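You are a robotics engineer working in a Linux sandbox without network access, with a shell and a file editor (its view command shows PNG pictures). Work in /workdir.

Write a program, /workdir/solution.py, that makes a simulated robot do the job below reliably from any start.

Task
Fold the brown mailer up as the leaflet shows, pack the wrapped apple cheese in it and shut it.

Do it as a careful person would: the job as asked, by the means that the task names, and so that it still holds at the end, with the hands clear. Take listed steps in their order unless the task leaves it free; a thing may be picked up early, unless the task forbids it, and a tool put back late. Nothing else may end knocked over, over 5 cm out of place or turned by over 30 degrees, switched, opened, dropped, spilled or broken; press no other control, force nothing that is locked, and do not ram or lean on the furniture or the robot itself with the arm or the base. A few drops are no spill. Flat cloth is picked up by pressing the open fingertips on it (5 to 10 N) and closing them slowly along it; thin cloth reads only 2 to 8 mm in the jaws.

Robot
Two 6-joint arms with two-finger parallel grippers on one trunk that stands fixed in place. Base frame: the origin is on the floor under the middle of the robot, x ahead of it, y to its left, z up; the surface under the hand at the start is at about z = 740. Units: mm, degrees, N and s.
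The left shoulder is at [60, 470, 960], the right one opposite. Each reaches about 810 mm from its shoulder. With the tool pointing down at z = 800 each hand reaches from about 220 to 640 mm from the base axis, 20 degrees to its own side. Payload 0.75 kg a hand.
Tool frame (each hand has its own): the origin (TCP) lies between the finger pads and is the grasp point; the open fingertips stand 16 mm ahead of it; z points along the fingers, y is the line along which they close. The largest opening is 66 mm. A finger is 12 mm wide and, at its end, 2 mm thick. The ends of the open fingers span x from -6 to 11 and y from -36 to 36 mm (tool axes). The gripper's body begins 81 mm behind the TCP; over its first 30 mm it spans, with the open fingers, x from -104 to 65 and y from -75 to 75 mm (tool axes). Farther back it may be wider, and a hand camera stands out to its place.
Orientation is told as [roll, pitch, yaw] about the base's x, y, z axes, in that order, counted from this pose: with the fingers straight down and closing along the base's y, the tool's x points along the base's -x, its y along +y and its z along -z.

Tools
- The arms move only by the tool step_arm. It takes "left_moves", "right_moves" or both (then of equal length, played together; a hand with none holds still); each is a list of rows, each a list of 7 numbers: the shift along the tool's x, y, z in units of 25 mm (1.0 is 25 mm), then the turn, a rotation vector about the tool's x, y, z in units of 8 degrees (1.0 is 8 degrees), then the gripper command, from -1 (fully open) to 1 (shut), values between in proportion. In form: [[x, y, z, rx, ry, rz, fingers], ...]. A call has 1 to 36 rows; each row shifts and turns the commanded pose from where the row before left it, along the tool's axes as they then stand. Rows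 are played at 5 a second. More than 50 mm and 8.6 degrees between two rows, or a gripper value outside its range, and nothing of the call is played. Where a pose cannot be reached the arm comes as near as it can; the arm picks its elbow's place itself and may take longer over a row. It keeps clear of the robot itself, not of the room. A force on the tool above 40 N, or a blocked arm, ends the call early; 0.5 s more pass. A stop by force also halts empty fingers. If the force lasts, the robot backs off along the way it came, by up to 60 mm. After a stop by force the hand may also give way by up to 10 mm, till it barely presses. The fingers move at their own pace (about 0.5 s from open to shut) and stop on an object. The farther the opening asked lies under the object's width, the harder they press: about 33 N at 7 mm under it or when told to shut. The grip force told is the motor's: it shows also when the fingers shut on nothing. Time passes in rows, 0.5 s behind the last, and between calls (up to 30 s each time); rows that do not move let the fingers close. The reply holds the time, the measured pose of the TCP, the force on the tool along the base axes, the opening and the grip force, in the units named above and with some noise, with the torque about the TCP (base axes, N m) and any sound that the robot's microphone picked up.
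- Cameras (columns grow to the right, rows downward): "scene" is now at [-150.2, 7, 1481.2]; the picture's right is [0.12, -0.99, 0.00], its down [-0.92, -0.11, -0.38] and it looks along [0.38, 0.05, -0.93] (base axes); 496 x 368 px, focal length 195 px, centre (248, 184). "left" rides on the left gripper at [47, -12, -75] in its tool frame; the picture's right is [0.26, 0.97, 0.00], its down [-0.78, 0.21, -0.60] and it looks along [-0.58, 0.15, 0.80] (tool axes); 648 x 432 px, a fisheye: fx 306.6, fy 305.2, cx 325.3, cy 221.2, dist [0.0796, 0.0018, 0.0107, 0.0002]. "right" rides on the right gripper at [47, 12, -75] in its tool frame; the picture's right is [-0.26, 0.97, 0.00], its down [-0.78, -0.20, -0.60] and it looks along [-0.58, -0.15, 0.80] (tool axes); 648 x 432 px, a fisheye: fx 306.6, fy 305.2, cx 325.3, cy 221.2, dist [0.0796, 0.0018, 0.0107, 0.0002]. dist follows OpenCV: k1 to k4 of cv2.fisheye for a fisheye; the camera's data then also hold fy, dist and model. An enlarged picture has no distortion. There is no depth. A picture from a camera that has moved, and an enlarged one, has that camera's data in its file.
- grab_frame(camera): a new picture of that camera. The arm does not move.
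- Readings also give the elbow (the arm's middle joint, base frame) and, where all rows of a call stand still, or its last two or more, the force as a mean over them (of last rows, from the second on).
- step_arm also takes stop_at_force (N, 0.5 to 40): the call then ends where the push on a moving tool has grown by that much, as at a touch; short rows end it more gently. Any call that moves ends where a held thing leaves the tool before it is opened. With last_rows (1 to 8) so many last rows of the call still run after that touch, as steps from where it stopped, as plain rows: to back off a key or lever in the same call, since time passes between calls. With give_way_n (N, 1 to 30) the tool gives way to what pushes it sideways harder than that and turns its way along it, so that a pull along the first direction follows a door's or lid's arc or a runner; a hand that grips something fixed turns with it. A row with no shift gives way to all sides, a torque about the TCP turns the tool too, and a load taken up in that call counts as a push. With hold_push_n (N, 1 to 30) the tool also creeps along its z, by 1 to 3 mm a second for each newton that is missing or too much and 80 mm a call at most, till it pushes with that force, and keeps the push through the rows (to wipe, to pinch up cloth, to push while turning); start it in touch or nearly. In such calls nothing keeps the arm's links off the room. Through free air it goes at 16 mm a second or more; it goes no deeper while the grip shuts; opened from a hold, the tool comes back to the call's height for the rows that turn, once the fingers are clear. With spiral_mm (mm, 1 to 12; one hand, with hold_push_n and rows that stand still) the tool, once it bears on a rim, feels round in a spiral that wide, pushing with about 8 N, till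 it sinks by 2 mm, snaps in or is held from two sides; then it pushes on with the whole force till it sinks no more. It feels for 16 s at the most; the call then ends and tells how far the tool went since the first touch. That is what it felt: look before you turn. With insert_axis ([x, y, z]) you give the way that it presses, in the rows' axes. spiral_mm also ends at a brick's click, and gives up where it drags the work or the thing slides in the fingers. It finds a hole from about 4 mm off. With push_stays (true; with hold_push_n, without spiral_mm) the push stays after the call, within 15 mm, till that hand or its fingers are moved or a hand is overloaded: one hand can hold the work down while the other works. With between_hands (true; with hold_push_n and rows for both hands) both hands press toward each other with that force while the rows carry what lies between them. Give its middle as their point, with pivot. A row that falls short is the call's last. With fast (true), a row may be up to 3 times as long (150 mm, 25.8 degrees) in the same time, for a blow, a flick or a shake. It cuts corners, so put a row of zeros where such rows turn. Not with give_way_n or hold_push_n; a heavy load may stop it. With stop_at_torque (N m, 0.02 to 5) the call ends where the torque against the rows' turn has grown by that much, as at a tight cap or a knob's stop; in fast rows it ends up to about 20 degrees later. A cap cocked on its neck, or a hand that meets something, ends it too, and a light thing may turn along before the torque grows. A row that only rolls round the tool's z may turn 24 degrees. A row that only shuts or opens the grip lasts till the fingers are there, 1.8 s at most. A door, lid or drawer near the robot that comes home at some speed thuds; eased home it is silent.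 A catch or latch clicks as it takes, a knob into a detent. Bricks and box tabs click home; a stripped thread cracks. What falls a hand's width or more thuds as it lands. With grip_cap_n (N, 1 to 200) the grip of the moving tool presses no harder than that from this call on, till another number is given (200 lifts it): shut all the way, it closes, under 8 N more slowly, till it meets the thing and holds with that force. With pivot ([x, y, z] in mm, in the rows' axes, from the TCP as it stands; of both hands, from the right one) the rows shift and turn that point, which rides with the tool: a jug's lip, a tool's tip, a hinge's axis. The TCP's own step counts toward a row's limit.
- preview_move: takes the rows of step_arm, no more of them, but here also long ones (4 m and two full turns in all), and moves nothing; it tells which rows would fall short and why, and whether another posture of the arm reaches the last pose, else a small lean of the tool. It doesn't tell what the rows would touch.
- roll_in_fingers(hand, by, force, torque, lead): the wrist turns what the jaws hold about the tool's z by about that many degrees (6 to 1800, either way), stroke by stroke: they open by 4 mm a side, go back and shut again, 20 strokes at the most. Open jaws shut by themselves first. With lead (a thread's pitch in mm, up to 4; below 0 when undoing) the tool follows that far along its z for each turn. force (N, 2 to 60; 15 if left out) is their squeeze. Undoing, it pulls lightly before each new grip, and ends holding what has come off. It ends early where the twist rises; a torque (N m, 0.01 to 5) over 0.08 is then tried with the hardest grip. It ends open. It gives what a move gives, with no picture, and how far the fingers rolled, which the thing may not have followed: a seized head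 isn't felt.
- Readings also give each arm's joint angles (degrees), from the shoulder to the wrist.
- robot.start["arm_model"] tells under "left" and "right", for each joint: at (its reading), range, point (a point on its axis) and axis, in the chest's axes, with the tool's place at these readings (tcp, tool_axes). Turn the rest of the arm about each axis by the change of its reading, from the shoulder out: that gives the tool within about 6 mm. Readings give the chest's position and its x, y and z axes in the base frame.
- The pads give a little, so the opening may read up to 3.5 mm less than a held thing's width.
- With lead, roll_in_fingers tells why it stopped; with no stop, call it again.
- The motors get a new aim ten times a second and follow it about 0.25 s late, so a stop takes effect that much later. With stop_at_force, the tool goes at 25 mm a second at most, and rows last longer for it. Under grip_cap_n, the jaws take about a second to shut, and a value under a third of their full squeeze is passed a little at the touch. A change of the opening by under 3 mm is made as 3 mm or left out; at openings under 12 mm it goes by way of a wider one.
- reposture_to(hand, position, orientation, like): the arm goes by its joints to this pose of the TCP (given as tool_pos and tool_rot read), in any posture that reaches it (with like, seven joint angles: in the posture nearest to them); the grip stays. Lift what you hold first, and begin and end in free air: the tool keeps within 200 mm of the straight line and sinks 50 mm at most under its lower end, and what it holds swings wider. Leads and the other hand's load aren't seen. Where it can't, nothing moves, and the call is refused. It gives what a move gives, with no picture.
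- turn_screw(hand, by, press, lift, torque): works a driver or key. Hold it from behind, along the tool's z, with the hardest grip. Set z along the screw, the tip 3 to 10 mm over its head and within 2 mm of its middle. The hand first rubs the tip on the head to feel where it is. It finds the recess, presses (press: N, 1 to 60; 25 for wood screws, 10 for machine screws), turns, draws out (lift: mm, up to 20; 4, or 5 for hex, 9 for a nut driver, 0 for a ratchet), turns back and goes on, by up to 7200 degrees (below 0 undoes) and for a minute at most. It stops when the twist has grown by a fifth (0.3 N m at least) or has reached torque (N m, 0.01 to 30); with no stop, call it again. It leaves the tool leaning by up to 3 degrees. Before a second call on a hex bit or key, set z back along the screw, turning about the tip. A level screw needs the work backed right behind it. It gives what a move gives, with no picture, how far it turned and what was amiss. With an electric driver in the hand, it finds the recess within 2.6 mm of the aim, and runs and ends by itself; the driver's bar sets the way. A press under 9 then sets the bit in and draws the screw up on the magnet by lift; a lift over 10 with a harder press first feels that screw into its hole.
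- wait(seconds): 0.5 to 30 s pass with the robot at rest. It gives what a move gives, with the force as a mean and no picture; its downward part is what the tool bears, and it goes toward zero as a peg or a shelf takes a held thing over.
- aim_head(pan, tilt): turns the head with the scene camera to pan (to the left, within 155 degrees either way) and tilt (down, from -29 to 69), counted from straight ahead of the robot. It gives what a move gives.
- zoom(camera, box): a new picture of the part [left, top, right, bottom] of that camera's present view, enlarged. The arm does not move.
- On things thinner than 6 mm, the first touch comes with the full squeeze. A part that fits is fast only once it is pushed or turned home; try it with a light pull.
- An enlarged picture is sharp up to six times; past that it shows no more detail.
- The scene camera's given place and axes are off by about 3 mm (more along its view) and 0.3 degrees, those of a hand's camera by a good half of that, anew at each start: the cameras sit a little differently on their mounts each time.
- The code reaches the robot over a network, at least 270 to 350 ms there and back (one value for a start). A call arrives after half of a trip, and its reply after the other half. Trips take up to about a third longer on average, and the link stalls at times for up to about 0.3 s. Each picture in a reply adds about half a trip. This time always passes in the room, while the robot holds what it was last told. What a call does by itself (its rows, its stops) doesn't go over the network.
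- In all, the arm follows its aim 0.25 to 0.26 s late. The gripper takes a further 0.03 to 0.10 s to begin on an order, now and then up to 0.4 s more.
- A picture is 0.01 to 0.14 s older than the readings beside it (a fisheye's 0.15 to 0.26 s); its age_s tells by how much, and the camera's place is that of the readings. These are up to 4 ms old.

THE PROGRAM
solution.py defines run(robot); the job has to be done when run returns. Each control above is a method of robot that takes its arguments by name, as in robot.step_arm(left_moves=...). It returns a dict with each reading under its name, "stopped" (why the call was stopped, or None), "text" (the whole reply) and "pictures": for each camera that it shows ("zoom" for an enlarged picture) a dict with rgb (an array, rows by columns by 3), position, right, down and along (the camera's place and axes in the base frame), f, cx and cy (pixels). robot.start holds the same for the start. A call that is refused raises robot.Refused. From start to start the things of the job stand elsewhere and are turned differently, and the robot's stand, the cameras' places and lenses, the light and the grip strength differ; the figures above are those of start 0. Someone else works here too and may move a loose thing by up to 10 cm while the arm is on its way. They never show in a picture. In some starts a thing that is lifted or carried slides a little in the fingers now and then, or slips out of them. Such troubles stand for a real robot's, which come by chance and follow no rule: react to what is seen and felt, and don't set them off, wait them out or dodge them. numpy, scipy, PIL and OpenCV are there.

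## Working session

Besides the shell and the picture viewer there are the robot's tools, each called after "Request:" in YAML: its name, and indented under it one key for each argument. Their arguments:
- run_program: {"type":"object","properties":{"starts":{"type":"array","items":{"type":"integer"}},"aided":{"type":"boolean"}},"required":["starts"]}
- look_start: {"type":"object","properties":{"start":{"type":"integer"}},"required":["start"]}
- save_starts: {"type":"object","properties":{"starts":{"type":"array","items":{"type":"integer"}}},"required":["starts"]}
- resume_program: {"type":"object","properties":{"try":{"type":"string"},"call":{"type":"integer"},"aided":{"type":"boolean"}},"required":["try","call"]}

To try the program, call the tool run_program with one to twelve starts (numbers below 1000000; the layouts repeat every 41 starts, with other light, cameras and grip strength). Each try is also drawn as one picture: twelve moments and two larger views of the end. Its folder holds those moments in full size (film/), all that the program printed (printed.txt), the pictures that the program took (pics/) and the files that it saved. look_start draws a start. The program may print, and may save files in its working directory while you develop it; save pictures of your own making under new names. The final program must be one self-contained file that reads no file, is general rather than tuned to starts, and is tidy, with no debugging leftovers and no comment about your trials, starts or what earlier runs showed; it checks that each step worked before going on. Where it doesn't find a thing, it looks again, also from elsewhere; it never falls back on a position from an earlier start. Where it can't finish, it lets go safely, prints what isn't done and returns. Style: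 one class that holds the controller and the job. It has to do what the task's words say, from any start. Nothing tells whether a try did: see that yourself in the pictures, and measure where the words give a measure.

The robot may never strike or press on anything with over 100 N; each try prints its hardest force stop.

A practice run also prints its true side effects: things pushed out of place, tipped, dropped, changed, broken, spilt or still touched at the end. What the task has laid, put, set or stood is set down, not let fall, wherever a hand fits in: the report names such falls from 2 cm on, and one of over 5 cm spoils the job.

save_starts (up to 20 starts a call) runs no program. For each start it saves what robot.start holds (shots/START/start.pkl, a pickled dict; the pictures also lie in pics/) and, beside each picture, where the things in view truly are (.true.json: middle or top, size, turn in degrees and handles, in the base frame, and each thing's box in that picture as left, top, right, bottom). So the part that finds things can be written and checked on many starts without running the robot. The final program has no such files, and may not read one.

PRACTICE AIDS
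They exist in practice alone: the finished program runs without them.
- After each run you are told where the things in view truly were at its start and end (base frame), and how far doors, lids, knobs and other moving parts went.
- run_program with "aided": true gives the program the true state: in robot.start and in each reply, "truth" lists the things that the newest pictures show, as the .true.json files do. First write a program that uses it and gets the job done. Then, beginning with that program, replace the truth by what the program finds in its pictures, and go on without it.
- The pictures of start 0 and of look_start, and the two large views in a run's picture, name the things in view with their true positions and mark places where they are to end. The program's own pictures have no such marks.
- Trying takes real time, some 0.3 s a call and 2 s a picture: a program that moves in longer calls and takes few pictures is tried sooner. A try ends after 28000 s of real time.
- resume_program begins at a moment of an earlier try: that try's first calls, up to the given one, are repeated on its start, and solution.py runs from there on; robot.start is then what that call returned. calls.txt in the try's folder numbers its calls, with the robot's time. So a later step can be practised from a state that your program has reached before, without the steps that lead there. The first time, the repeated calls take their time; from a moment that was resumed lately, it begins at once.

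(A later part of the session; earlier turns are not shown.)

```bash
cd /workdir && sed -n 575,1115p core.py
```

```text
INSIDE_AXES = aim(-90, 77, 90)
FLAP_SPAN = 60.5              # opening of the fingers from a flap's crease to its edge
FLAP_SQUEEZE = 46.0           # and the opening asked for, at which they stop if the flap slips
CREASE_FORCES = (18, 10), (20, 13), (20, 8)    # press and squeeze to lift a flap with, taken in turn
GENTLE = 6.0                  # squeeze that leaves no dent


class Stopped(Exception):
    """A step was cut short."""


class MailerJob:
    """Controls the two arms and does the job with them."""

    def __init__(self, robot):
        self.robot = robot
        self.readings = robot.start
        self.scene = make_view(robot.start['pictures']['scene'])
        self.scene_error = (np.zeros(3), np.zeros(6))
        self.mailer = self.cheese = None
        self.waiting = self.work_place = None                       # where the cheese waits and the mailer is folded
        self.latched = set()                                        # sides whose tabs have clicked home
        self.packed = False
        self.clicks = 0                                             # how many clicks have been heard
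        self.slack = 1                                              # share of the usual leeway in the mailer's place
        self.attempts = Counter()                                   # how often each step has been begun
        self.repeats = 0                                            # and how often the present one was before
        self.calibration = {side: np.zeros(12) for side in HAND}
        self.sightings = {side: [] for side in HAND}
        self.command = {}                                           # pose that each arm was last told
        self.joints = {}                                            # joint angles that each arm is meant to have
        self.sense = {side: np.zeros(6) for side in HAND}           # which way each joint last turned
        self.trim = {side: np.zeros(6) for side in HAND}
        self.load = {side: np.zeros(3) for side in HAND}
        self.opening = {side: OPEN for side in HAND}

    # ------------------------------------------------------------ readings

    def call(self, tool, **arguments):
        """Uses a tool of the robot, and keeps its readings and what it heard."""
        try:
            reply = getattr(self.robot, tool)(**arguments)
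        except self.robot.Refused as refusal:
            raise Stopped(f'{tool} was refused') from refusal
        self.clicks += ' '.join(re.findall('heard: .*', reply['text'])).count('click')
        if 'left_tool_pos' in reply:
            self.readings = reply
        return reply

    def read(self, side, name):
        return np.array(self.readings[f'{HAND[side]}_{name}'], float)

    def read_pose(self, side):
        """The TCP and the tool axes as the motors read them."""
        rotation = Rotation.from_euler('xyz', self.read(side, 'tool_rot'), degrees=True)
        return self.read(side, 'tool_pos'), rotation.as_matrix() @ DOWN

    def read_joints(self, side):
        return np.delete(self.read(side, 'joint angles'), 2)

    def true_pose(self, side, joints=None, calibration=None):
        """The TCP and the tool axes with the calibration applied."""
        joints = self.read_joints(side) if joints is None else joints
        calibration = self.calibration[side] if calibration is None else calibration
        point, axes = arm_chain(side, joints + calibration[:6])[:2]
        return point + calibration[6:9], axes

    def joints_for(self, side, point, axes):
        """The joint readings at which a hand truly has this pose."""
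        joints = arm_joints(side, point - self.calibration[side][6:9], axes)
        if joints is None:
            raise Stopped(f'the {HAND[side]} hand cannot reach {np.round(point)}')
        return joints - self.calibration[side][:6]

    # ------------------------------------------------------------ motion

    def at(self, side, point, axes, opening=0, finger=0, force=(0, 0, 0), free=False, place=None):
        """A waypoint that puts a fingertip (1 or -1; 0 for between them) at a point of the mailer frame.

        It is written for the left hand; force is what the tip is to exert; free ones are reached by the joints.
        """
        place = place or self.mailer
        frame = turn(0, 0, place['heading']) @ mirror(side)
        tool = frame @ axes @ mirror(side)
        tip = to_world(place, point, side)
        return {'point': tip - tool @ vec(0, side * finger * opening / 2, TIP), 'tip': tip, 'axes': tool,
                'opening': opening, 'force': frame @ force, 'free': free}

    def fingertip(self, side, finger=0, place=None):
        """Where a fingertip truly is, in the mailer frame as written for the left hand."""
        point, axes = self.true_pose(side)
        tip = point + axes @ vec(0, side * finger * self.read(side, 'width') / 2, TIP)
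        return from_world(place or self.mailer, tip, side)

    def plan(self, side, way, pace):
        """Joint angles, opening and force for each row of a way; it sinks slowly near the table and never into it."""
        joints, opening, force, steps = self.joints[side], self.opening[side], self.load[side], []
        for goal in way:
            point, axes = self.true_pose(side, joints)
            end = self.joints_for(side, goal['point'], goal['axes'])
            twist, height = turn_of(axes.T @ goal['axes']), lowest_corner(goal['point'], goal['axes'], goal['opening'])
            if height < min(-6, lowest_corner(point, axes, opening)):
                raise Stopped(f'the {HAND[side]} hand would meet the table')
            count = 1 + int(max(np.linalg.norm(goal['point'] - point) / pace,
                                np.linalg.norm(twist) / min(6.5, pace / 2),
                                np.linalg.norm(goal['force'] - force) / 5,
                                goal['free'] * abs(end - joints).max() / 9,
                                (height < 70) * (point - goal['point'])[2] / 13))
            for share in np.arange(1, count + 1) / count:
                between = joints + share * (end - joints) if goal['free'] else self.joints_for(
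                    side, point + share * (goal['point'] - point), axes @ turn(*share * twist))
                steps.append((between, opening + share * (goal['opening'] - opening),
                              force + share * (goal['force'] - force)))
            joints, opening, force = end, goal['opening'], goal['force']
        return steps

    def poses_for(self, side, joints, opening, force):
        """The commanded poses (mostly one) and openings that take an arm on to these joint angles."""
        self.sense[side] = np.clip(self.sense[side] + (joints - self.joints[side]) / 0.15, -1, 1)
        lead = servo_lead(side, joints, self.sense[side], force) + self.trim[side]
        point, axes = arm_chain(side, joints + lead)[:2]
        last_point, last_axes = self.command[side]
        twist = turn_of(last_axes.T @ axes)
        count = 1 + int(max(np.linalg.norm(point - last_point) / 48, np.linalg.norm(twist) / 8.4))
        self.command[side] = point, axes
        self.joints[side], self.opening[side], self.load[side] = joints, opening, force
        return [(last_point + share * (point - last_point), last_axes @ turn(*share * twist), opening)
                for share in np.arange(1, count + 1) / count]

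    def move(self, ways, pace=25, rest=0, **options):
        """Plays a list of waypoints for each hand named; pace is the length of a row."""
        plans = {side: self.plan(side, way, pace) for side, way in ways.items()}
        for side in ways:
            self.trim[side] = np.zeros(6)
        self.play(plans, rest, **options)

    def play(self, plans, rest=0, carrying=False, **options):
        """Sends the rows. Card that slips off a finger ends a call too, but only a lost load ends the move."""
        poses = {side: [(*self.command[side], self.opening[side])] for side in plans}
        for index in range(max(map(len, plans.values())) + rest):
            for side, steps in plans.items():
                poses[side] += self.poses_for(side, *steps[min(index, len(steps) - 1)])
            total = max(map(len, poses.values())) - 1
            for way in poses.values():
                way += way[-1:] * (total + 1 - len(way))
        done = 0
        while done < total:
            reply = self.call('step_arm', **options, **{
                HAND[side] + '_moves': [row_between(*pair) for pair in zip(way[done:done + 36], way[done + 1:])]
                for side, way in poses.items()})
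            short = re.search(r'out of reach.*?row (\d+).*?short by ([\d.]+) mm', reply['text'])
            slipped = re.search(r'(?:row (\d+).*)?held thing', str(reply['stopped']))
            if not reply['stopped'] and not short:
                done += 36
                continue
            try:
                if not (slipped and not carrying or not reply['stopped'] and float(short[2]) < 2):
                    raise Stopped(reply['stopped'] or 'a pose was out of reach')
                done = min(done + int((slipped or short)[1] or 36), total)
                for side in HAND:
                    self.command_pose(side, *(poses[side][done][:2] if side in poses else self.command[side]))
            except Stopped:
                self.resume_from_readings()
                raise

    def resume_from_readings(self):
        """After a stop the arms are told to stay where they are."""
        for side in HAND:
            self.command[side], self.joints[side] = self.read_pose(side), self.read_joints(side)
            self.load[side], self.trim[side] = np.zeros(3), np.zeros(6)

    def settle(self, *sides, within=1.5):
        """Trims the command of hands in free air until they stand where they are meant to."""
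        for _ in range(3):
            plans = {}
            for side in sides:
                meant, found = self.true_pose(side, self.joints[side])[0], self.true_pose(side)[0]
                if np.linalg.norm(meant - found) > within:
                    miss = self.joints[side] - self.read_joints(side)
                    miss[3::2] = 0
                    self.sense[side] = np.where(abs(miss) > 0.15, np.sign(miss), self.sense[side])
                    self.trim[side] = self.trim[side] + 0.6 * miss
                    plans[side] = [(self.joints[side], self.opening[side], self.load[side])]
            if not plans:
                return
            self.play(plans)

    def command_pose(self, side, point, axes):
        """Commands a pose outright, which after a stop makes the command known again."""
        joints = arm_joints(side, point, axes)
        self.call('reposture_to', hand=HAND[side], position=list(point),
                  orientation=list(Rotation.from_matrix(axes @ DOWN).as_euler('xyz', True)),
                  like=list(np.insert(self.read_joints(side) if joints is None else joints, 2, 0)))

    def reposture(self, side, point, axes):
        """Takes a hand by its joints to a pose as read."""
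        self.command_pose(side, point, axes)
        self.command[side], self.joints[side] = (point, axes), arm_joints(side, point, axes)
        self.load[side], self.trim[side] = np.zeros(3), np.zeros(6)

    # ------------------------------------------------------------ looking

    def zoom(self, point, size):
        """An enlarged scene picture, size millimetres wide, round a point."""
        depth, limit = (point - self.scene['eye']) @ self.scene['axes'][:, 2], vec(*self.scene['light'].shape[::-1])
        half = self.scene['focus'][0] * size / 2 / depth * limit / limit[0]
        middle = np.clip(project(self.scene, point), half, limit - half)
        reply = self.call('zoom', camera='scene', box=[int(value) for value in np.r_[middle - half, middle + half]])
        return shifted(make_view(reply['pictures']['zoom']), *self.scene_error)

    def survey(self):
        """A new picture of the whole table."""
        self.scene = make_view(self.call('grab_frame', camera='scene')['pictures']['scene'])
        return shifted(self.scene, *self.scene_error)

    def find_blank(self, level=False):
        """Finds the flat blank; with level, it also serves to set the scene camera's height and tilt right."""
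        self.mailer, score = match_blank(self.survey())
        view = self.zoom(to_world(self.mailer, (85, 0, 0)), 680)
        about = to_world(self.mailer, (0, 0, 0))
        spread = vec(12, 12, 6, 0.3, 0.3, 4) if level else vec(12, 12, 0.01, 0.001, 0.001, 4)
        change, _, agree, _ = fit_camera(view, self.mailer, about, spread, 14)
        self.mailer = displaced(self.mailer, -change[[0, 1, 5]])
        if level:
            self.scene_error = to_world(self.mailer, (0, 0, 0)), change * vec(0, 0, 1, 1, 1, 0)
        return score > 0.35 and agree > 80

    def see_cheese(self):
        """Looks for the cheese on the table: near where it was last, else anywhere within reach."""
        view = self.survey()
        for near in (self.cheese, None):
            rough, score = match_cheese(view, self.mailer, near)
            if score > 0.5:
                seen, agree = fit_cheese(self.zoom(to_world(rough, (0, 0, 16)), 380), rough, 24)
                if agree > 56:
                    self.cheese = seen
                    return True
        return False

    def guesses(self, reach):
        """States to look for: near the last place and, while the back wall is half up, rocked over onto the lid."""
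        level = {name: value for name, value in self.mailer.items() if name != 'base'}
        for shift in MAILER_SHIFTS:
            start = displaced(level, vec(*shift) * reach)
            yield start
            if self.attempts['raise_back_wall',] and self.angle('back') < 55:
                yield {**start, 'base': 36, 'back': 36}

    def see_mailer(self, free, other_views=(), reach=1):
        """Looks for the mailer round its last place and reads its free folds; gives the picture that showed it."""
        for size in (560, 700):
            view = self.zoom(to_world(self.mailer, vec(30, 0, 50)), size * np.sqrt(reach))
            best, to_beat = None, 0.56
            for start in self.guesses(reach):
                seen, agreement = refine(view, recognise([view, *other_views], start, free))
                if agreement > to_beat:
                    best, to_beat = seen, agreement + 0.04
                if agreement > 0.7:
                    break
            if best:
                self.mailer = best
                return view
        return None

    def search(self, name, see):
        """Looks for a thing again and again, with the hands elsewhere and the head turned; gives what see gives."""
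        for point, pan in SEARCH_POSES:
            self.move({side: [self.at(side, point, aim(0, 90), OPEN, free=True, place=ROBOT)] for side in HAND},
                      pace=45)
            self.call('aim_head', pan=pan, tilt=GAZE['tilt'] - 5)
            self.survey()
            found = see()
            self.call('aim_head', **GAZE)
            self.survey()
            if found:
                self.move({side: [self.idle(side)] for side in HAND}, pace=45)
                return found
        raise Stopped(f'the {name} was not found')

    def find_cheese(self):
        return self.see_cheese() or self.search('cheese', self.see_cheese)

    def loose_folds(self):
        """The folds that can have moved: none that a latched wall holds, and no wall's top before it is creased."""
        if self.packed:
            return ['lid', 'tuck', 'left wing', 'right wing']
        held = [name.format(HAND[side]) for side in self.latched
                for name in ('{} outer', '{} top', '{} inner', '{} front ear', '{} back ear', 'front', 'back')]
        return [name for name in FOLDS if name not in held and ('top' not in name or self.attempts['fold_ears', LEFT])]

    def look(self):
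        """Takes stock of the mailer and, until it is packed, of the cheese; the lid is also seen from the side."""
        free, other_views = self.loose_folds(), []
        if self.packed:
            self.stand_by(LEFT)
            self.move({RIGHT: [self.at(RIGHT, (-10, 165, 245), aim(-90, 76), OPEN, free=True)]}, pace=45)
            other_views.append(self.hand_view(RIGHT)[0])
            self.stand_by(RIGHT)
        view = (self.see_mailer(free, other_views)
                or self.search('mailer', lambda: self.see_mailer(free, other_views, reach=2.2)))
        if self.angle('lid') < 15 and all(map(self.wall_stands, HAND)):
            self.packed = shows_cheese_inside(view, self.mailer)
        if not self.packed:
            self.find_cheese()

    def hand_view(self, side):
        """A hand's picture, with the camera placed as the calibration has it, and its mount on the tool."""
        view = make_view(self.call('grab_frame', camera=HAND[side])['pictures'][HAND[side]])
        point, axes = self.read_pose(side)
        mount = (view['eye'] - point) @ axes, axes.T @ view['axes']
        eye, axes = self.camera_pose(side, self.read_joints(side), mount, self.calibration[side])
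        return {**view, 'eye': eye, 'axes': axes}, mount

    def camera_pose(self, side, joints, mount, calibration):
        """Place and axes of a hand's camera."""
        point, axes = self.true_pose(side, joints, calibration)
        return point + axes @ (mount[0] + calibration[9:]), axes @ mount[1]

    def sight(self, side):
        """Finds from the blank in a hand's picture where that hand truly is, and refits the arm's calibration."""
        view, mount = self.hand_view(side)
        about, span = self.true_pose(side)[0], 12 + 45 / (1 + len(self.sightings[side]))
        change, information, agree, found = fit_camera(view, self.mailer, about, vec(10, 10, 10, 4, 4, 4), span)
        if agree < 60 or agree < 0.8 * found:
            return False
        seen = shifted(view, about, change)
        spread = np.linalg.inv(information) + np.diag(vec(0.7, 0.7, 0.7, 0.15, 0.15, 0.15) ** 2)
        self.sightings[side].append((self.read_joints(side), mount, seen['eye'], seen['axes'], about - view['eye'],
                                     np.linalg.inv(np.linalg.cholesky(spread))))
        self.calibration[side] = least_squares(lambda values: self.sighting_errors(side, values),
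                                               self.calibration[side], loss='soft_l1', f_scale=2).x
        return True

    def sighting_errors(self, side, calibration):
        """How far a calibration is from zero and from explaining each sighting."""
        errors = [calibration / CALIBRATION_SPREAD]
        for joints, mount, seen_eye, seen_axes, lever, weight in self.sightings[side]:
            eye, axes = self.camera_pose(side, joints, mount, calibration)
            rotation = axes @ seen_axes.T
            errors.append(weight @ np.r_[eye - seen_eye + rotation @ lever - lever, turn_of(rotation)])
        return np.concatenate(errors)

    # ------------------------------------------------------------ common moves

    def reaches(self, side, goal):
        return arm_joints(side, goal['point'] - self.calibration[side][6:9], goal['axes']) is not None

    def idle(self, side):
        """Where a hand waits out of the view: far to the side or, once the folding has begun, beside the mailer."""
        if self.work_place:
            return self.at(side, *STANDBY, OPEN, free=True, place=self.work_place)
        return self.at(side, (280, 470, 200), aim(0, 90), OPEN, free=True, place=ROBOT)

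    def press(self, points, axes, force, opening=0, finger=0):
        """Sets fingertips down, each hand on its point of the card, and presses there; tells where they stand."""
        def go(rise, push, pace=25):
            self.move({side: [self.at(side, point + vec(0, 0, rise), axes[side], opening, finger, (0, 0, -push))]
                       for side, point in points.items()}, pace)

        points = {side: vec(*point, 2 * HALF + 6.5 * abs(axes[side][2, 0])) for side, point in points.items()}
        go(5, 0)
        self.settle(*points)
        go(0, 6, 4)
        for side in points:
            points[side] = self.fingertip(side, finger)
            goal = self.at(side, points[side], axes[side], opening, finger)
            self.joints[side] = self.joints_for(side, goal['point'], goal['axes'])
        go(0, force)
        excess = max(np.linalg.norm(self.read(side, 'contact_force')) for side in points) - 28
        if excess > 1:
            go(0, force - excess)
        return points

    def squeeze(self, sides, opening, cap=200):
        """Opens or shuts the fingers where the hands stand, pressing no harder than the cap."""
        self.play({side: [(self.joints[side], opening, self.load[side])] for side in sides}, rest=3, grip_cap_n=cap)

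    def lift(self, *sides, height=40, back=0):
        """Takes hands straight up, and back along their fingers."""
        poses = {side: self.true_pose(side) for side in sides}
        self.move({side: [{'point': point + share * (vec(0, 0, height) - back * axes[:, 2]), 'axes': axes,
                           'opening': self.opening[side], 'force': np.zeros(3), 'free': False} for share in (0.05, 1)]
                   for side, (point, axes) in poses.items()})

    # ------------------------------------------------------------ making room

    def get_ready(self):
        """Takes both hands out of the view and finds the blank, the cheese and the places to work at."""
        for side in HAND:
            goal = self.idle(side)
            self.reposture(side, goal['point'], goal['axes'])
        for pan in (GAZE['pan'], 30, -20):
            self.call('aim_head', pan=pan, tilt=GAZE['tilt'])
            if self.find_blank(level=True):
                break
        else:
            raise Stopped('the blank was not found')
        self.find_cheese()
        self.choose_places()
        self.call('aim_head', **GAZE)

    def choose_places(self):
        """Where on the free table the blank is to lie, and where the cheese is to wait."""
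        view = shifted(self.scene, *self.scene_error)
        cells = np.stack([MAP_X, MAP_Y, np.full_like(MAP_X, TABLE)], -1)
        free = table_map(view, 'table') > 0.5
        free |= first_hits(panel_frames(self.mailer), view['eye'], cells.reshape(-1, 3))[0].reshape(free.shape) >= 0
        free |= (abs(from_world(self.cheese, cells)[..., :2] - (12, 0)) < (88, 50)).all(-1)
        free = cv2.morphologyEx(free.astype(np.uint8), cv2.MORPH_CLOSE, np.ones((5, 5), np.uint8))
        room = cv2.erode(free, np.ones((int(160 / MAP_CELL), int(130 / MAP_CELL)), np.uint8)) > 0
        room &= (MAP_Y < -215) & (MAP_X < 610) & ((MAP_X > 570) | (MAP_Y < -420))
        if not room.any():
            raise Stopped('there is no room for the cheese')
        cell = np.unravel_index(np.where(room, np.hypot(MAP_X - 590, MAP_Y + 310), np.inf).argmin(), room.shape)
        self.waiting = {'x': MAP_X[cell], 'y': MAP_Y[cell], 'heading': 0.0}

    def sight_from_afar(self, side):
        """A first calibration of a hand, from wherever it can see the blank."""
        shoulder = JOINT_STEPS[0, :2] * (1, -side)
        way = vec(self.mailer['x'] + 40, self.mailer['y']) - shoulder
        place = {**self.mailer, 'heading': np.degrees(np.arctan2(way[1], way[0]))}
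        for offset in range(60, 400, 30):
            goal = self.at(side, (-offset, 0, 150), aim(0, 80), OPEN, free=True, place=place)
            if self.reaches(side, goal):
                self.move({side: [goal]}, pace=45)
                if self.find_blank() and self.sight(side):
                    return
        raise Stopped(f'the {HAND[side]} hand does not see the blank')

    def grasp_cheese(self):
        """Looks at the cheese from just above until it lies as expected, takes it by its long sides; gives the grip."""
        for _ in range(5):
            place = {**self.cheese, 'heading': (self.cheese['heading'] + 60) % 180 - 60}
            grip = aim(0, np.interp(place['x'], (220, 310), (108, 80)))
            self.move({RIGHT: [self.at(RIGHT, (0, 0, 110), grip, OPEN, free=True, place=place),
                               self.at(RIGHT, (0, 0, 55), grip, OPEN, place=place)]}, pace=35)
            self.settle(RIGHT)
            view = self.hand_view(RIGHT)[0]
            seen, agree = fit_cheese(view, place, 40)
            if agree < 30:
                self.lift(RIGHT, height=100)
                self.move({RIGHT: [self.idle(RIGHT)]}, pace=45)
                self.find_cheese()
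                continue
            self.cheese = seen
            if distance(seen, place) > 20:
                continue
            self.move({RIGHT: [self.at(RIGHT, (0, 0, 42), grip, OPEN, place=seen)]})
            self.settle(RIGHT, within=1.2)
            self.move({RIGHT: [self.at(RIGHT, (0, 0, CHEESE_HOLD), grip, OPEN, place=seen)]}, pace=10)
            self.squeeze([RIGHT], 0, GENTLE)
            if self.holds_cheese():
                return grip
            self.squeeze([RIGHT], OPEN)
            self.lift(RIGHT, height=70)
        raise Stopped('the cheese could not be taken')

    def holds_cheese(self):
        return abs(self.read(RIGHT, 'width') - CHEESE[1]) < 7

    def clear_cheese(self):
        """Moves the cheese, close over the table, to where it is out of the way of the folding."""
        if not self.sightings[RIGHT]:
            self.sight_from_afar(RIGHT)
        grip, start = self.grasp_cheese(), self.cheese
        corner = {**start, 'y': min(start['y'], self.waiting['y']), 'heading': 0}
        self.move({RIGHT: [self.at(RIGHT, (0, 0, CHEESE_HOLD + height), grip, force=(0, 0, 2.5), place=place)
                           for place, height in ((start, 10), (corner, 10), (self.waiting, 10))]},
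                  pace=20, carrying=True)
        self.move({RIGHT: [self.at(RIGHT, (0, 0, CHEESE_HOLD - 1), grip, place=self.waiting)]}, pace=5)
        self.squeeze([RIGHT], OPEN)
        self.cheese = self.waiting
        self.lift(RIGHT, height=70)
        self.move({RIGHT: [self.idle(RIGHT)]}, pace=45)
        self.find_cheese()

    def sliding_axes(self, points):
        """Two hands lean apart; a single one trails behind its way."""
        lean = -40 if len(points) == 2 else 40
        return {side: turn(0, 0, -side * self.mailer['heading'] * 0.7) @ aim(lean, 81, lean) for side in points}

    def slide(self, points, axes, stations):
        """Draws the mailer over the table, by way of these places, with the fingertips that press on it."""
        last = self.mailer
        for station in stations:
            start, end = (vec(*map(place.get, PLACE)) for place in (last, station))
            for values in np.linspace(start, end, 2 + int(np.linalg.norm((end - start) * (1, 1, 2.4)) / 70))[1:]:
                place, ways = dict(zip(PLACE, values)), {}
                for side, point in points.items():
                    point[2] = self.fingertip(side)[2]
                    way = from_world(place, to_world(last, point, side), side) - point
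                    force = -5 * way / max(np.linalg.norm(way), 8) - (0, 0, 10)
                    ways[side] = [self.at(side, point, axes[side], force=force, place=stage) for stage in (last, place)]
                self.move(ways, pace=15)
                last = place
        self.mailer = {**self.mailer, **last}
        self.lift(*points, height=115 - min(point[2] for point in points.values()))

    def place_blank(self):
        """Draws the blank to the middle with the left hand and squares it up with both."""
        for _ in range(7):
            self.find_blank()
            off = distance(self.mailer, FLAT_PLACE)
            if off < 14 and abs(self.mailer['heading']) < 3:
                return
            if off > 90:
                ahead = max(np.clip(80 + self.mailer['heading'], 55, 115), min(350 - self.mailer['x'], 150))
                points = {LEFT: (ahead, 10)}
            else:
                points = {side: (np.clip(side * self.mailer['heading'] * 3, 0, 95), 130) for side in HAND}
            self.move({side: [self.at(side, (*point, 110), self.sliding_axes(points)[side], OPEN, free=True)]
                       for side, point in points.items()}, pace=45)
            before = self.mailer
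            self.find_blank()
            if distance(self.mailer, before) > 10 or not all([self.sight(side) for side in points]):
                continue
            axes, nearer = self.sliding_axes(points), {**self.mailer, 'x': FLAT_PLACE['x'] + 15}
            self.move({side: [self.at(side, (*point, 28), axes[side])] for side, point in points.items()})
            self.slide(self.press(points, axes, 10), axes,
                       [FLAT_PLACE] if len(points) == 2 else [nearer, {**nearer, 'y': FLAT_PLACE['y']}])
        raise Stopped('the blank could not be laid in the middle')

    def calibrate(self):
        """Shows the blank to both hands in the postures that they will work in."""
        for point, axes in (((0, 140, 100), aim(-90, 85, -90)), ((0, 150, 70), aim(-90, 60, -90)),
                            ((0, 230, 60), aim(-90, 40, -90)), ((120, 170, 80), aim(-75, 45, -100)),
                            ((-10, 150, 110), aim(-20, 75, 10))):
            self.move({side: [self.at(side, point, axes, OPEN, free=True)] for side in HAND}, pace=40)
            self.find_blank()
            for side in HAND:
                self.sight(side)
        if min(map(len, self.sightings.values())) < 4:
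            raise Stopped('the hands could not be calibrated')
        ahead = max(self.true_pose(side)[0][0] - self.read_pose(side)[0][0] for side in HAND)
        self.work_place = {'x': WORK_X + max(ahead, -4), 'y': 0.0, 'heading': 0.0}
        self.stand_by()

    # ------------------------------------------------------------ folding

    def angle(self, name, side=None):
        """The angle of a fold as last seen; 0 is flat."""
```

```bash
cd /workdir && sed -n 1114,1680p core.py | head -330
```

```text
    def angle(self, name, side=None):
        """The angle of a fold as last seen; 0 is flat."""
        return self.mailer.get(f'{HAND[side]} {name}' if side else name, 0)

    def expect(self, side=None, **angles):
        """Notes the angles that a step should have left; the next look starts from them."""
        self.mailer = {**self.mailer, **{f'{HAND[side]} {name}' if side else name: angles[name] for name in angles}}

    def stand_by(self, *sides):
        self.move({side: [self.at(side, *STANDBY, OPEN, free=True)] for side in sides or HAND}, pace=45)

    def recover(self):
        """After a stop: lets go, draws both hands back and up, and makes their commands known again."""
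        for side in HAND:
            with suppress(Stopped):
                self.reposture(side, *self.read_pose(side))
            width = self.read(side, 'width')
            self.opening[side] = min(width + 14, OPEN) if width > 1 else 0
        self.play({side: [(self.joints[side], self.opening[side], self.load[side])] for side in HAND},
                  rest=3, grip_cap_n=200)
        for side in sorted(HAND, key=lambda side: -self.true_pose(side)[0][2]):
            for height, back in ((9, 3), (3, 25), (0, 30), (35, 0), (35, 0), (35, 0)):
                with suppress(Stopped):
                    if self.true_pose(side)[0][2] < TABLE + (220 if back else 150):
                        self.lift(side, height=height, back=back)
            goal = self.idle(side)
            self.reposture(side, goal['point'], goal['axes'])

    def hold(self, side, point, dip, opening, force=18):
        """Holds the mailer down with two fingertips; tells where they stand."""
        axes = aim(-90, dip)
        self.move({side: [self.at(side, (point[0], point[1] + 40, 85), axes, opening, free=True),
                          self.at(side, (*point, 25), axes, opening)]}, pace=40)
        return self.press({side: point}, {side: axes}, force, opening)[side]

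    def let_go(self, side):
        """Takes a hand that holds the mailer down away to the side."""
        self.lift(side, height=30)
        point = self.fingertip(side)
        self.move({side: [self.at(side, point + vec(0, 30, 50), aim(-90, 55), self.opening[side]),
                          self.at(side, *STANDBY, OPEN, free=True)]}, pace=40)

    def grip_flap(self, side, heel, outward, axes, finger, leeway):
        """Presses one fingertip, the heel, down by a flat flap's crease and grips the flap's edge with the other.

        The opening tells how far the heel stands on the flap itself; it may do so by the leeway.
        """
        press, grip = CREASE_FORCES[self.repeats % len(CREASE_FORCES)]
        self.move({side: [self.at(side, (*heel, 70), axes, OPEN, finger, free=True)]}, pace=40)
        for tries_left in (2, 1, 0):
            self.press({side: heel}, {side: axes}, press, OPEN, finger)
            self.squeeze([side], FLAP_SQUEEZE, grip)
            miss = self.read(side, 'width') - FLAP_SPAN
            if -leeway < miss < 3.7 or not tries_left:
                break
            self.squeeze([side], OPEN)
            if FLAP_SPAN + miss > FLAP_SQUEEZE + 2:
                heel = heel + vec(*outward) * ((self.fingertip(side, finger)[:2] - heel) @ outward + miss)
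            self.lift(side, height=10)
        return press

    def crease(self, side, fold, heel, outward, upright, leeway=5.2):
        """Lifts a flat flap by tipping the hand that grips it over its heel, so that the flap stays a little raised."""
        def tipped(by):
            return turn(*by * np.cross((*outward, 0), (0, 0, 1))) @ upright

        def tip_over(*angles):
            width = self.read(side, 'width')
            way = [self.at(side, heel, tipped(by), width, finger, (0, 0, -press)) for by in angles]
            self.move({side: [{**goal, 'opening': FLAP_SQUEEZE} for goal in way]}, pace=10)
            return self.read(side, 'width') > FLAP_SQUEEZE + 5

        finger, peak = -int(np.sign(upright[:2, 1] @ outward)), 45
        press = self.grip_flap(side, heel, outward, tipped(-1.9), finger, leeway)
        heel = self.fingertip(side, finger)
        while peak > 30 and not self.reaches(side, self.at(side, heel, tipped(peak + 3), 57, finger)):
            peak -= 2
        if tip_over(-1.9, -1.9, -1.2, -0.7, 0, 1, 3, 7) and tip_over(20, 30):
            heel[2] = self.fingertip(side, finger)[2]
            if tip_over(peak, peak, peak):
                self.expect(**{fold: 18})
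                tip_over(20)
        self.squeeze([side], OPEN)
        self.lift(side, height=70)
        self.stand_by(side)

    def crease_inner_wall(self, side):
        self.crease(side, f'{HAND[side]} inner', (0, 169), (0, 1), aim(0, 90))

    def crease_back_ear(self):
        self.crease(LEFT, 'left back ear', (88, 92), (0, 1), aim(0, 83))

    def crease_front_wall(self):
        self.crease(LEFT, 'front', (-63, 76), (-1, 0), aim(-90, 90), leeway=2.8)

    def raise_back_wall(self):
        """Takes the left back ear by its faces, lifts the back wall by it and leaves the ear straight."""
        def grip(wall, ear, opening=0, back=0):
            angles = {'back': wall, 'left back ear': ear}
            return self.by_faces(LEFT, 'left back ear', (97, 122), angles, aim(-128, 0, -90), opening, back)

        def under(*point):
            return self.at(LEFT, point, aim(-115, 30, -90), OPEN, 1)

        self.hold(RIGHT, (-24, 20), 52, 50)
        self.move({LEFT: [approach(under(114, 175, 45)), under(112, 166, 9)]}, pace=35)
        self.settle(LEFT)
        self.move({LEFT: [under(106, 148, 8), under(97, 122, 8), grip(0, 39, 8)]}, pace=8)
        self.squeeze([LEFT], 0)
        self.move({LEFT: [grip(wall, np.interp(wall, (20, 90), (39, 8))) for wall in np.linspace(0, 90, 12)]},
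                  pace=12, rest=20)
        self.move({LEFT: [grip(*angles) for angles in ((88, -5), (80, -18), (68, -18), (54, -5))]}, pace=14)
        self.squeeze([LEFT], 20)
        self.move({LEFT: [grip(54, -5, 20, 60)]})
        self.expect(LEFT, **{'back ear': 0})
        self.stand_by(LEFT)
        self.let_go(RIGHT)

    def press_base_down(self):
        """Brings a blank that has rocked over onto its lid back onto its base."""
        self.hold(RIGHT, (-8, 125), 58, 0, 8)
        self.let_go(RIGHT)

    def behind_lid(self, angle, inset=72):
        """The shut fingertips behind the lid, just above its crease, with the back wall at this angle."""
        axes = aim(np.interp(angle, (45, 90, 150), (-90, -110, -100)), np.interp(angle, (45, 100, 150), (18, 16, 36)),
                   np.interp(angle, (45, 100), (-35, 0)))
        return self.against(LEFT, 'lid', (np.interp(angle, (70, 130), (150, 138)), inset), {'back': angle}, axes)

    def overbend_back_wall(self):
        """Bends the back wall far over, so that it springs back to upright."""
        first = self.angle('back') - 12
        self.hold(RIGHT, (-12, 152), 46, 62, 24)
        self.move({LEFT: [approach(self.behind_lid(first + 5, 190)), self.behind_lid(first, 160)]}, pace=40)
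        self.move({LEFT: [self.behind_lid(first, 112), self.behind_lid(first + 10)]}, pace=12)
        self.swing(LEFT, self.behind_lid, first + 10, peak=156, last=88, push=6, dwell=20)
        self.move({LEFT: [self.behind_lid(72), self.behind_lid(72, 180)]})
        self.stand_by(LEFT)
        self.let_go(RIGHT)

    def behind_front_wall(self, angle, gap=0):
        """The outer finger's pad on the front wall's edge or, once the wall leans in, its tip on the wall's face."""
        axes = aim(-87, 62, 180)
        if angle >= 90:
            return self.against(LEFT, 'front', (-113.5, 68), {'front': angle}, axes, OPEN, 1, gap)
        edge = spot('front', (-124.5, 68, -HALF), {'front': angle})
        return self.at(LEFT, vec(edge[0] - gap, 68, max(edge[2] - 11, 6)), axes, OPEN, 1)

    def overbend_front_wall(self):
        """Bends the front wall far over, so that it springs back to upright."""
        self.hold(RIGHT, (41, -5), 52, 22)
        first = self.angle('front')
        start = self.behind_front_wall(first, 9)
        self.move({LEFT: [approach(start, vec(0, 30, 70)), start]}, pace=35)
        self.settle(LEFT)
        self.move({LEFT: [{**self.behind_front_wall(first), 'force': vec(4, 0, 0)}]}, pace=6)
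        self.swing(LEFT, self.behind_front_wall, first, peak=164, last=84, push=7, dwell=20, bias=vec(4, 0, 0))
        self.move({LEFT: [self.behind_front_wall(80, 10)]})
        self.lift(LEFT, height=60)
        self.stand_by(LEFT)
        self.let_go(RIGHT)

    def shift_mailer(self):
        """Draws the part-folded mailer to its place; each hand presses where the panels on its side leave room."""
        points, axes = {}, self.sliding_axes(HAND)
        for side in HAND:
            if self.wall_stands(side):
                axes[side] = aim(-90 if self.angle('wing', side) > 50 else -72, 52, -90)
                points[side] = self.hold_on_wall(side, 12, axes[side])
            elif self.angle('outer', side) > 10:
                points[side], axes[side] = self.hold_inside(side, 10, 18), INSIDE_AXES
            elif self.angle('back') > 55 or self.angle('front') > 55:
                points[side], axes[side] = self.hold(side, (-8, 125), 58, 0, 11), aim(-90, 58)
            else:
                point = np.clip(300 - self.mailer['x'] + 2.3 * side * self.mailer['heading'], 0, 30), 132
                self.move({side: [self.at(side, (*point, 110), axes[side], free=True),
                                  self.at(side, (*point, 28), axes[side])]}, pace=40)
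                points.update(self.press({side: point}, axes, 10))
        self.slide(points, axes, [self.due_place()])
        self.stand_by()

    def swing(self, side, pose, first, peak, last, push, dwell=1.5, bias=0):
        """Bends a panel: the hand follows pose(angle) to the peak, or till it meets too much force, and eases back."""
        def stroke(start, end):
            way = []
            for angle in np.linspace(start, end, 2 + int(abs(end - start) / 7)):
                goal, ahead = pose(angle), pose(angle + 1)['tip']
                share = np.clip((angle - min(first, last) if end > start else angle - last) / (peak - last), 0, 1)
                along = (ahead - goal['tip']) / np.linalg.norm(ahead - goal['tip'])
                way.append({**goal, 'force': share * push * along + (1 - share) * bias * (end > start), 'angle': angle})
            return way[1:]

        way = stroke(first, peak)
        while way:
            count = len(way) - 4 if len(way) < 8 else 4
            part, way = way[:max(count, 1)], way[max(count, 1):]
            self.move({side: part}, pace=12)
            if np.linalg.norm(self.read(side, 'contact_force')) > 23:
                break
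        self.call('wait', seconds=dwell)
        self.move({side: stroke(part[-1]['angle'], min(last, part[-1]['angle'] - 25))}, pace=16)

    def against(self, side, panel, point, angles, axes, opening=0, finger=0, gap=0):
        """A waypoint that lays a fingertip on the outer face of a panel, at a point of the flat blank."""
        middle = spot(panel, (*point, 0), angles)
        normal = spot(panel, (*point, -1), angles) - middle
        return self.at(side, middle + normal * (HALF + gap + abs(normal @ axes) @ (6, 1.5, 0)), axes, opening, finger)

    def behind_ear(self, side, wall, angle, gap=0):
        """The shut fingertips behind an ear, high enough to clear the side wall; the ear's wall gives as it turns."""
        ear, end = f'left {wall} ear', 1 if wall == 'back' else -1
        azimuth = np.interp(angle, (0, 70, 150), (-108, -82, -64)) if wall == 'back' else -75
        axes = aim(azimuth, np.interp(angle, (20, 75), (39, 45)), -90)
        lean = np.interp(angle, (0, 40, 135), (self.angle(wall), 90, 84 if wall == 'back' else 98))
        height = 78 + np.clip(self.angle('inner', side) - 15, 0, 18)
        return self.against(side, ear, (end * height, 137), {wall: lean, ear: angle}, axes, gap=gap)

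    def fold_ear(self, side, wall):
        """Pushes one ear far in, so that it springs back to stand along the side."""
        first = self.angle(f'{wall} ear', side)
        start = self.behind_ear(side, wall, first, 22)
        self.move({side: [approach(start, -65 * start['axes'][:, 2]), start]}, pace=35)
        self.swing(side, lambda angle: self.behind_ear(side, wall, angle), first - 12,
                   peak=156 if wall == 'back' else 132, last=70, push=3, dwell=3)
        self.move({side: [self.at(side, (0, 175, 60), aim(-85, 45, -90))]})

    def fold_ears(self, side):
        """Turns in both ears of a side while the other hand holds the mailer."""
        self.hold(-side, (-8, 112), 54, 50)
        for wall in ('back', 'front'):
            if self.angle(f'{wall} ear', side) < 68:
                self.fold_ear(side, wall)
        self.stand_by(side)
        self.let_go(-side)

    def raise_side_wall(self, side):
        """Slips a finger under the creased end of a side wall, close up to the crease, and swings the wall up."""
        def folds(outer):
            return {'left outer': outer, 'left inner': self.angle('inner', side) + outer / 8}

        def axes(outer):
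            return aim(-90, 30 + outer / 15, -90)

        first, point = self.angle('outer', side), (-10, 186)
        under = np.maximum(spot('left inner', (*point, -9), folds(first)), (-np.inf, 0, 7))
        way = [self.at(side, under + (0, *off), axes(first), OPEN, 1) for off in ((62, 33), (57, 1), (0, 0))]
        self.move({side: [approach(way[0]), way[1]]}, pace=35)
        self.settle(side)
        self.move({side: way[2:]}, pace=12)
        self.swing(side, lambda outer: self.against(side, 'left inner', point, folds(outer), axes(outer), OPEN, 1),
                   first, peak=86, last=36, push=2)

    def crease_wall_top(self, side):
        """Takes the side wall by its faces down to its top crease and overbends that crease."""
        def grip(outer, dip, opening=0, back=0, press=0):
            axes = aim(-90, dip, 90)
            point = spot('left outer', (-16, 161.4, 0), {'left outer': outer}) - back * axes[:, 2]
            return self.at(side, point, axes, opening, force=(0, 0, -press))

        self.move({side: [self.at(side, (-16, 235, 125), aim(-90, 45, -90), OPEN), approach(grip(42, 76, 56, 90))]},
                  pace=40)
        self.move({side: [grip(46, 76, 56, 12)]})
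        self.settle(side)
        self.move({side: [grip(46, 76, 50, -0.7), grip(46, 76, 14, -0.7)]}, pace=10, rest=2)
        self.squeeze([side], 0, 7)
        self.squeeze([side], 0)
        self.move({side: [grip(36, 90, 0, -1), grip(20, 108, 0, 0, 2), grip(10, 122, 0, 0, 4)]}, pace=12, rest=12)
        self.move({side: [grip(38, 110, 0, 3)]}, pace=12)
        self.squeeze([side], 24)
        self.move({side: [grip(38, 110, 24, 100), self.at(side, (-16, 215, 150), aim(-90, 80, 90), 24)]}, pace=35)

    def over_side_wall(self, side, outer, rolled, gap=0):
        """The upper fingertip on the inner wall, the lower one backing the outer wall."""
        top = np.interp(rolled, (20, 75, 130, 180), (0, 55, 85, 90))
        dip = np.interp(outer + rolled, (150, 185, 220, 239, 246, 254, 269), (37, 60, 77, 88, 95, 95, 91))
        angles = {'left outer': outer, 'left top': top, 'left inner': rolled - top}
        axes = aim(-90, dip, -90, WALL_LEAN)
        point = WALL_GRIP, np.interp(outer + rolled, (105, 158, 195), (197, 206, 215))
        behind = spot('left outer', (0, 120, -3), angles)
        normal = behind - spot('left outer', (0, 120, -2), angles)
        opening = (behind - spot('left inner', (*point, -2.5), angles)) @ normal / (axes[:, 1] @ normal)
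        opening += np.interp(outer, (65, 82), (25, 0))
        return self.against(side, 'left inner', point, angles, axes, np.clip(opening, 0, OPEN), -1, gap)

    def astride(self, side, height, opening, press=0):
        """The fingers on either side of a standing side wall."""
        return self.at(side, (WALL_GRIP, 93, height), aim(-90, 90, -90, WALL_LEAN), opening, force=(0, 0, -press))

    def roll_side_wall(self, side):
        """Stands the outer wall up and rolls the inner one over the ears; the other hand makes way midway."""
        def roll(first, last):
            self.move({side: [self.over_side_wall(side, np.interp(angle, (90, 150), (84, 89)), angle)
                              for angle in np.linspace(first, last, 2 + int((last - first) / 7))]}, pace=10)

        outer, rolled = self.angle('outer', side), self.angle('top', side) + self.angle('inner', side)
        start = self.over_side_wall(side, outer, rolled, 30)
        self.move({side: [approach(start, vec(0, 30 * side, 55)), start]}, pace=35)
        self.move({side: [self.over_side_wall(side, angle, rolled, gap)
                          for angle, gap in zip(np.linspace(outer, 84, 7), (4, 3, 2, 1, 0, 0, 0))]}, pace=14)
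        roll(rolled, 130)
        self.leave_inside(-side)
        roll(130, 172)

    def latch_side_wall(self, side, clicks):
        """Squeezes the wall shut low down, then rubs its inner half down until the tabs click into their slots."""
        self.move({side: [self.astride(side, 22, 32)]}, pace=8)
        for height, grip, push in ((12, 10, 17), (16, 10, 21), (20, 14, 23)):
            self.move({side: [self.astride(side, height, 28)]}, pace=8)
            self.settle(side)
            self.squeeze([side], 0, 200)
            self.squeeze([side], 0, grip)
            self.move({side: [self.astride(side, 9, 0, push)]}, rest=3)
            self.move({side: [self.astride(side, self.fingertip(side)[2] + 1, 0)]})
            self.squeeze([side], 24)
            if self.clicks > clicks:
                self.latched.add(side)
                self.expect(side, outer=90, top=85, inner=95, **{'front ear': 90, 'back ear': 90})
                self.expect(front=89, back=88.5)
                break
        self.lift(side, height=90)

    def leave_inside(self, side):
        """Takes a hand that holds the floor out of the box."""
        self.lift(side, height=3)
        self.move({side: [self.at(side, point, INSIDE_AXES) for point in ((-17, 50, 85), (-17, 170, 110))]}, pace=35)

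    def fold_side_wall(self, side):
        """Stands a side wall up, rolls it over the ears and latches it, from wherever an earlier attempt left it."""
        clicks = self.clicks
        if not self.wall_stands(side):
```

```bash
cd /workdir && sed -n 1440,1680p core.py
```

```text
    def fold_side_wall(self, side):
        """Stands a side wall up, rolls it over the ears and latches it, from wherever an earlier attempt left it."""
        clicks = self.clicks
        if not self.wall_stands(side):
            self.hold_inside(-side)
            if self.angle('top', side) < 30:
                self.raise_side_wall(side)
                self.crease_wall_top(side)
                self.see_mailer([f'{HAND[side]} {name}' for name in ('outer', 'top', 'inner')])
                if self.angle('top', side) < 30:
                    raise Stopped('the top of the wall is not creased')
            self.roll_side_wall(side)
        else:
            self.move({side: [approach(self.astride(side, 130, 36)), self.astride(side, 70, 36)]}, pace=35)
        self.latch_side_wall(side, clicks)
        self.stand_by()

    def hold_inside(self, side, force=18, inset=32):
        """Holds the box down by its floor; tells where the fingertips stand."""
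        self.move({side: [self.at(side, (-14, 120, 120), INSIDE_AXES, free=True),
                          self.at(side, (-17, inset, 85), INSIDE_AXES)]}, pace=40)
        return self.press({side: (-17, inset)}, {side: INSIDE_AXES}, force)[side]

    # ------------------------------------------------------------ packing and shutting

    def pack_cheese(self):
        """Carries the cheese low to the box, lifts it over the side wall and sets it down inside."""
        grip = self.grasp_cheese()
        level = turn(0, 0, -90) @ grip
        tilted = turn(0, -9, 0) @ level

        def holding(x, y, height, axes):
            return self.at(RIGHT, (x, y, CHEESE_HOLD + height), axes, force=(0, 0, 2.5))

        x, y, _ = self.fingertip(RIGHT)
        taken = turn(0, 0, self.mailer['heading'] - self.cheese['heading']) @ grip
        self.move({RIGHT: [holding(x, y, 14, taken), holding(x, max(y, 255), 14, taken), holding(-14, 255, 14, level),
                           holding(-14, 215, 14, level)]}, pace=20, carrying=True)
        try:
            self.move({RIGHT: [holding(-14, 200, 88, tilted), holding(-14, 0, 88, tilted), holding(-1, 0, 60, tilted),
                               holding(0, 0, 20, tilted)]}, pace=20, carrying=True)
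        except Stopped:
            if self.holds_cheese():
                self.reposture(RIGHT, *self.read_pose(RIGHT))
                self.move({RIGHT: [holding(*self.fingertip(RIGHT)[:2], 100, tilted), holding(-14, 215, 100, tilted),
                                   holding(-14, 215, 2, level)]}, pace=15)
            raise
        self.move({RIGHT: [self.at(RIGHT, (0, 0, CHEESE_HOLD + 3), tilted)]}, pace=5, rest=2)
        self.squeeze([RIGHT], 63, GENTLE)
        way_out = (-4, 0, 45), (-16, 0, 100), (-16, 190, 125)
        self.move({RIGHT: [self.at(RIGHT, point, tilted, 63) for point in way_out]})
        self.squeeze([RIGHT], OPEN)
        self.stand_by(RIGHT)

    def by_faces(self, side, panel, point, angles, axes, opening=0, back=0):
        """A waypoint with a panel between the fingers; point and axes are those in the flat blank."""
        frame, origin = panel_frame(panel, angles)
        return self.at(side, frame @ (vec(*point, 0) - back * axes[:, 2]) + origin, frame @ axes, opening)

    def fold_wings(self):
        """Takes a wing in each hand, turns both in and leads them into the box, which half shuts the lid."""
        def grip(side, lid, share, opening, back):
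            wing = share * 90 + (1 - share) * self.angle('wing', side)
            angles = {'back': self.angle('back'), 'lid': lid, 'left wing': wing}
            return self.by_faces(side, 'left wing', (205, 121), angles, aim(-170, 0, -90), opening, back)

        def both(lid, share, opening=0, back=0):
            return {side: [grip(side, *values, opening, back) for values in np.broadcast(lid, share)] for side in HAND}

        lid = self.angle('lid')
        self.move({side: [approach(way[0])] for side, way in both(lid, 0, 40, 75).items()}, pace=35)
        self.move(both(lid, 0, 40, 36))
        self.settle(*HAND)
        self.move(both(lid, 0, 40), pace=14)
        self.squeeze(HAND, 0)
        self.move(both(np.linspace(lid, min(lid, 8), 10), np.linspace(0, 1, 10)), pace=12)
        self.move(both(np.linspace(min(lid, 8), 61, 12), 1), pace=10, rest=10)
        self.squeeze(HAND, 16)
        self.move(both(60, 0.98, 16, 48), pace=14)
        self.move({side: [self.at(side, (-70, 170, 110), aim(0, 40), 16),
                          self.at(side, (-50, 210, 130), aim(0, 70), 16)] for side in HAND}, pace=35)
        self.stand_by()

    def crease_tuck(self):
        """Takes the tuck flap by its faces, from the side, and bends it down."""
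        def grip(lid, tuck, opening=0, back=0):
            angles = {'back': self.angle('back'), 'lid': lid, 'tuck': tuck}
            return self.by_faces(LEFT, 'tuck', (280, 67), angles, aim(-90, 0, 90), opening, back)

        first = self.angle('lid'), self.angle('tuck')
        self.move({LEFT: [approach(grip(*first, 40, 110)), grip(*first, 40, 40)]}, pace=35)
        self.settle(LEFT)
        self.move({LEFT: [grip(*first, 40)]}, pace=14)
        self.squeeze([LEFT], 0)
        self.move({LEFT: [grip(*angles) for angles in np.linspace(first, (42, 94), 10)]}, pace=12, rest=12)
        self.move({LEFT: [grip(*angles) for angles in np.linspace((42, 94), (36, 52), 5)]}, pace=12)
        self.squeeze([LEFT], 16)
        self.move({LEFT: [grip(36, 52, 16, 70)]})
        self.expect(lid=38, tuck=48)

    def over_lid(self, lid, tuck, gap=0, press=0):
        """One fingertip on the lid and the other on the tuck flap, astride their crease."""
        angles = {'back': self.angle('back'), 'lid': lid, 'tuck': tuck}
        upper = spot('lid', (226, 32, -HALF - 4 - gap), angles)
        lower = spot('tuck', (np.interp(lid, (56, 70), (283, 272)), 32, -HALF - 5 - gap), angles)
        span = upper - lower
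        axes = turn(0, -np.degrees(np.arctan2(span[2], span[0])), 0) @ aim(-90, 30, 180)
        return self.at(LEFT, (upper + lower) / 2, turn(0, 0, -8) @ axes, min(np.linalg.norm(span), OPEN),
                       force=(np.interp(tuck, (60, 115), (0, 3)), 0, -press))

    def hold_on_wall(self, side, force, axes):
        """Holds the box down with shut fingertips on top of its side wall; tells where they stand."""
        def on_wall(inset, height, press=0):
            return self.at(side, (-5, inset, height), axes, force=(0, 0, -press))

        self.move({side: [approach(on_wall(135, 105))]}, pace=35)
        for inset in (93.5, 91):
            self.move({side: [on_wall(inset + 8, 84), on_wall(inset, 75)]}, pace=14)
            self.settle(side, within=1.2)
            self.move({side: [on_wall(inset, 68, 6), on_wall(inset, 68, force)]}, pace=4)
            if self.fingertip(side)[2] > 61:
                return self.fingertip(side)
        raise Stopped('the box is not held')

    def shut_lid(self):
        """Bends the tuck flap in behind the front wall and presses the lid home."""
        def follow(start, end, press, rest=0):
            way = [self.over_lid(*angles, press=press) for angles in np.linspace(start, end, 6)]
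            self.move({LEFT: way}, pace=8, rest=rest)

        lid, tuck = self.angle('lid'), min(self.angle('tuck'), 48)
        start = self.over_lid(lid, tuck, 12) if lid < 62 else self.over_lid(77, 0, 16)
        self.hold_on_wall(RIGHT, 17, aim(-90, 52, -90))
        self.move({LEFT: [approach(start, -50 * start['axes'][:, 2]), start]}, pace=35)
        self.settle(LEFT)
        if lid < 62:
            follow((lid, tuck), (54, 60), 0)
            follow((54, 60), (54, 121), 1)
            follow((54, 121), (70, 120), 3)
            follow((70, 90), (77, 0), 5)
        follow((77, 0), (93, 0), 9, rest=10)
        self.lift(*HAND, height=50)
        self.stand_by()

    # ------------------------------------------------------------ the order of the work

    def rolled(self, side):
        """How far the inner wall is turned from the outer one."""
        return self.angle('top', side) + self.angle('inner', side)

    def wall_stands(self, side):
        return self.packed or side in self.latched or self.angle('outer', side) > 80 and self.rolled(side) > 160

    def wings_are_in(self):
        """A wing cannot pass through a side wall, so under a lowered lid any wing that hangs down is inside."""
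        return min(self.angle('wing', side) for side in HAND) > np.interp(self.angle('lid'), (30, 62), (75, 30))

    def due_place(self):
        return FLAT_PLACE if self.angle('back') < 24 else self.work_place

    def out_of_place(self):
        """Whether the mailer lies too far from where both hands can work on it."""
        place = self.due_place()
        off = self.mailer['x'] - place['x'], self.mailer['y'] - place['y'], self.mailer['heading']
        return max(-off[0] / 12, off[0] / 18, abs(off[1]) / 24, abs(off[2]) / 6) > self.slack

    def folding_step(self):
        """The step that is due on the way from the flat blank to the packed box."""
        angle = self.angle
        open_sides = [side for side in (RIGHT, LEFT) if not self.wall_stands(side)
                      or side not in self.latched and self.attempts['fold_side_wall', side] < 2]
        for side in open_sides:
            if angle('outer', side) + self.rolled(side) < 9:
                return 'crease_inner_wall', side
        if angle('back') < 24:
            return ('raise_back_wall',) if angle('back ear', LEFT) + 0.8 * angle('back') > 11 else ('crease_back_ear',)
        if angle('back') < 55 and angle('front') < 85 - 4 * self.attempts['overbend_front_wall',]:
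            return ('overbend_front_wall',) if angle('front') > 11 else ('crease_front_wall',)
        if not self.attempts['fold_ears', LEFT] and angle('back') < 88 - 5 * self.attempts['overbend_back_wall',]:
            return 'overbend_back_wall',
        for side in open_sides[::-1]:
            if angle('outer', side) < 10 and min(angle('front ear', side), angle('back ear', side)) < 68:
                return 'fold_ears', side
        return ('fold_side_wall', open_sides[0]) if open_sides else ('pack_cheese',)

    def shutting_step(self):
        """The step that is due once the box is packed; None when it is shut."""
        if not self.wings_are_in():
            return 'fold_wings',
        if self.angle('tuck') < (32 if self.angle('lid') < 62 else 72):
            return 'crease_tuck',
        return ('shut_lid',) if self.angle('back') + self.angle('lid') < 177 else None

    def next_step(self):
        """The step that is due, judged by what was last seen, with its arguments; None once the job is done."""
        if not self.waiting:
            return 'get_ready',
        if not self.packed and self.cheese['x'] < 545 and distance(self.cheese, self.waiting) > 35:
            return 'clear_cheese',
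        if not self.work_place:
            return ('place_blank',) if self.out_of_place() else ('calibrate',)
        if self.angle('base'):
            return 'press_base_down',
        step = self.shutting_step() if self.packed else self.folding_step()
        wings_in_the_way = not self.wings_are_in() and min(self.angle('wing', side) for side in HAND) > 25
        return ('shift_mailer',) if step and self.out_of_place() and not wings_in_the_way else step

    def do(self, name, *arguments):
        """Does one step, comes clear if it is cut short, and looks at what it has left."""
        self.slack = 2 if self.packed else 1
        try:
            getattr(self, name)(*arguments)
        except Stopped as problem:
            if 'reach' in str(problem):
                self.slack = 0.5
            print(f"{name.replace('_', ' ')} was cut short: {problem}")
            self.recover()
        if self.work_place:
            self.look()

    def run(self):
        """Does the steps that are due until the job is done, or lets go and tells what is left."""
        step = self.next_step()
        try:
            while step:
                self.repeats = self.attempts[step]
                if self.repeats >= (12 if step[0] == 'shift_mailer' else 6):
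                    raise Stopped('it failed again and again')
                self.attempts[step] += 1
                self.do(*step)
                step = self.next_step()
        except (Stopped, ValueError, cv2.error) as problem:
            with suppress(Stopped):
                self.recover()
            print(f"Not done: {step[0].replace('_', ' ')} and all that follows it ({problem}).")
        else:
            print('The mailer is folded and shut, with the cheese in it.')


def run(robot):
    MailerJob(robot).run()
```

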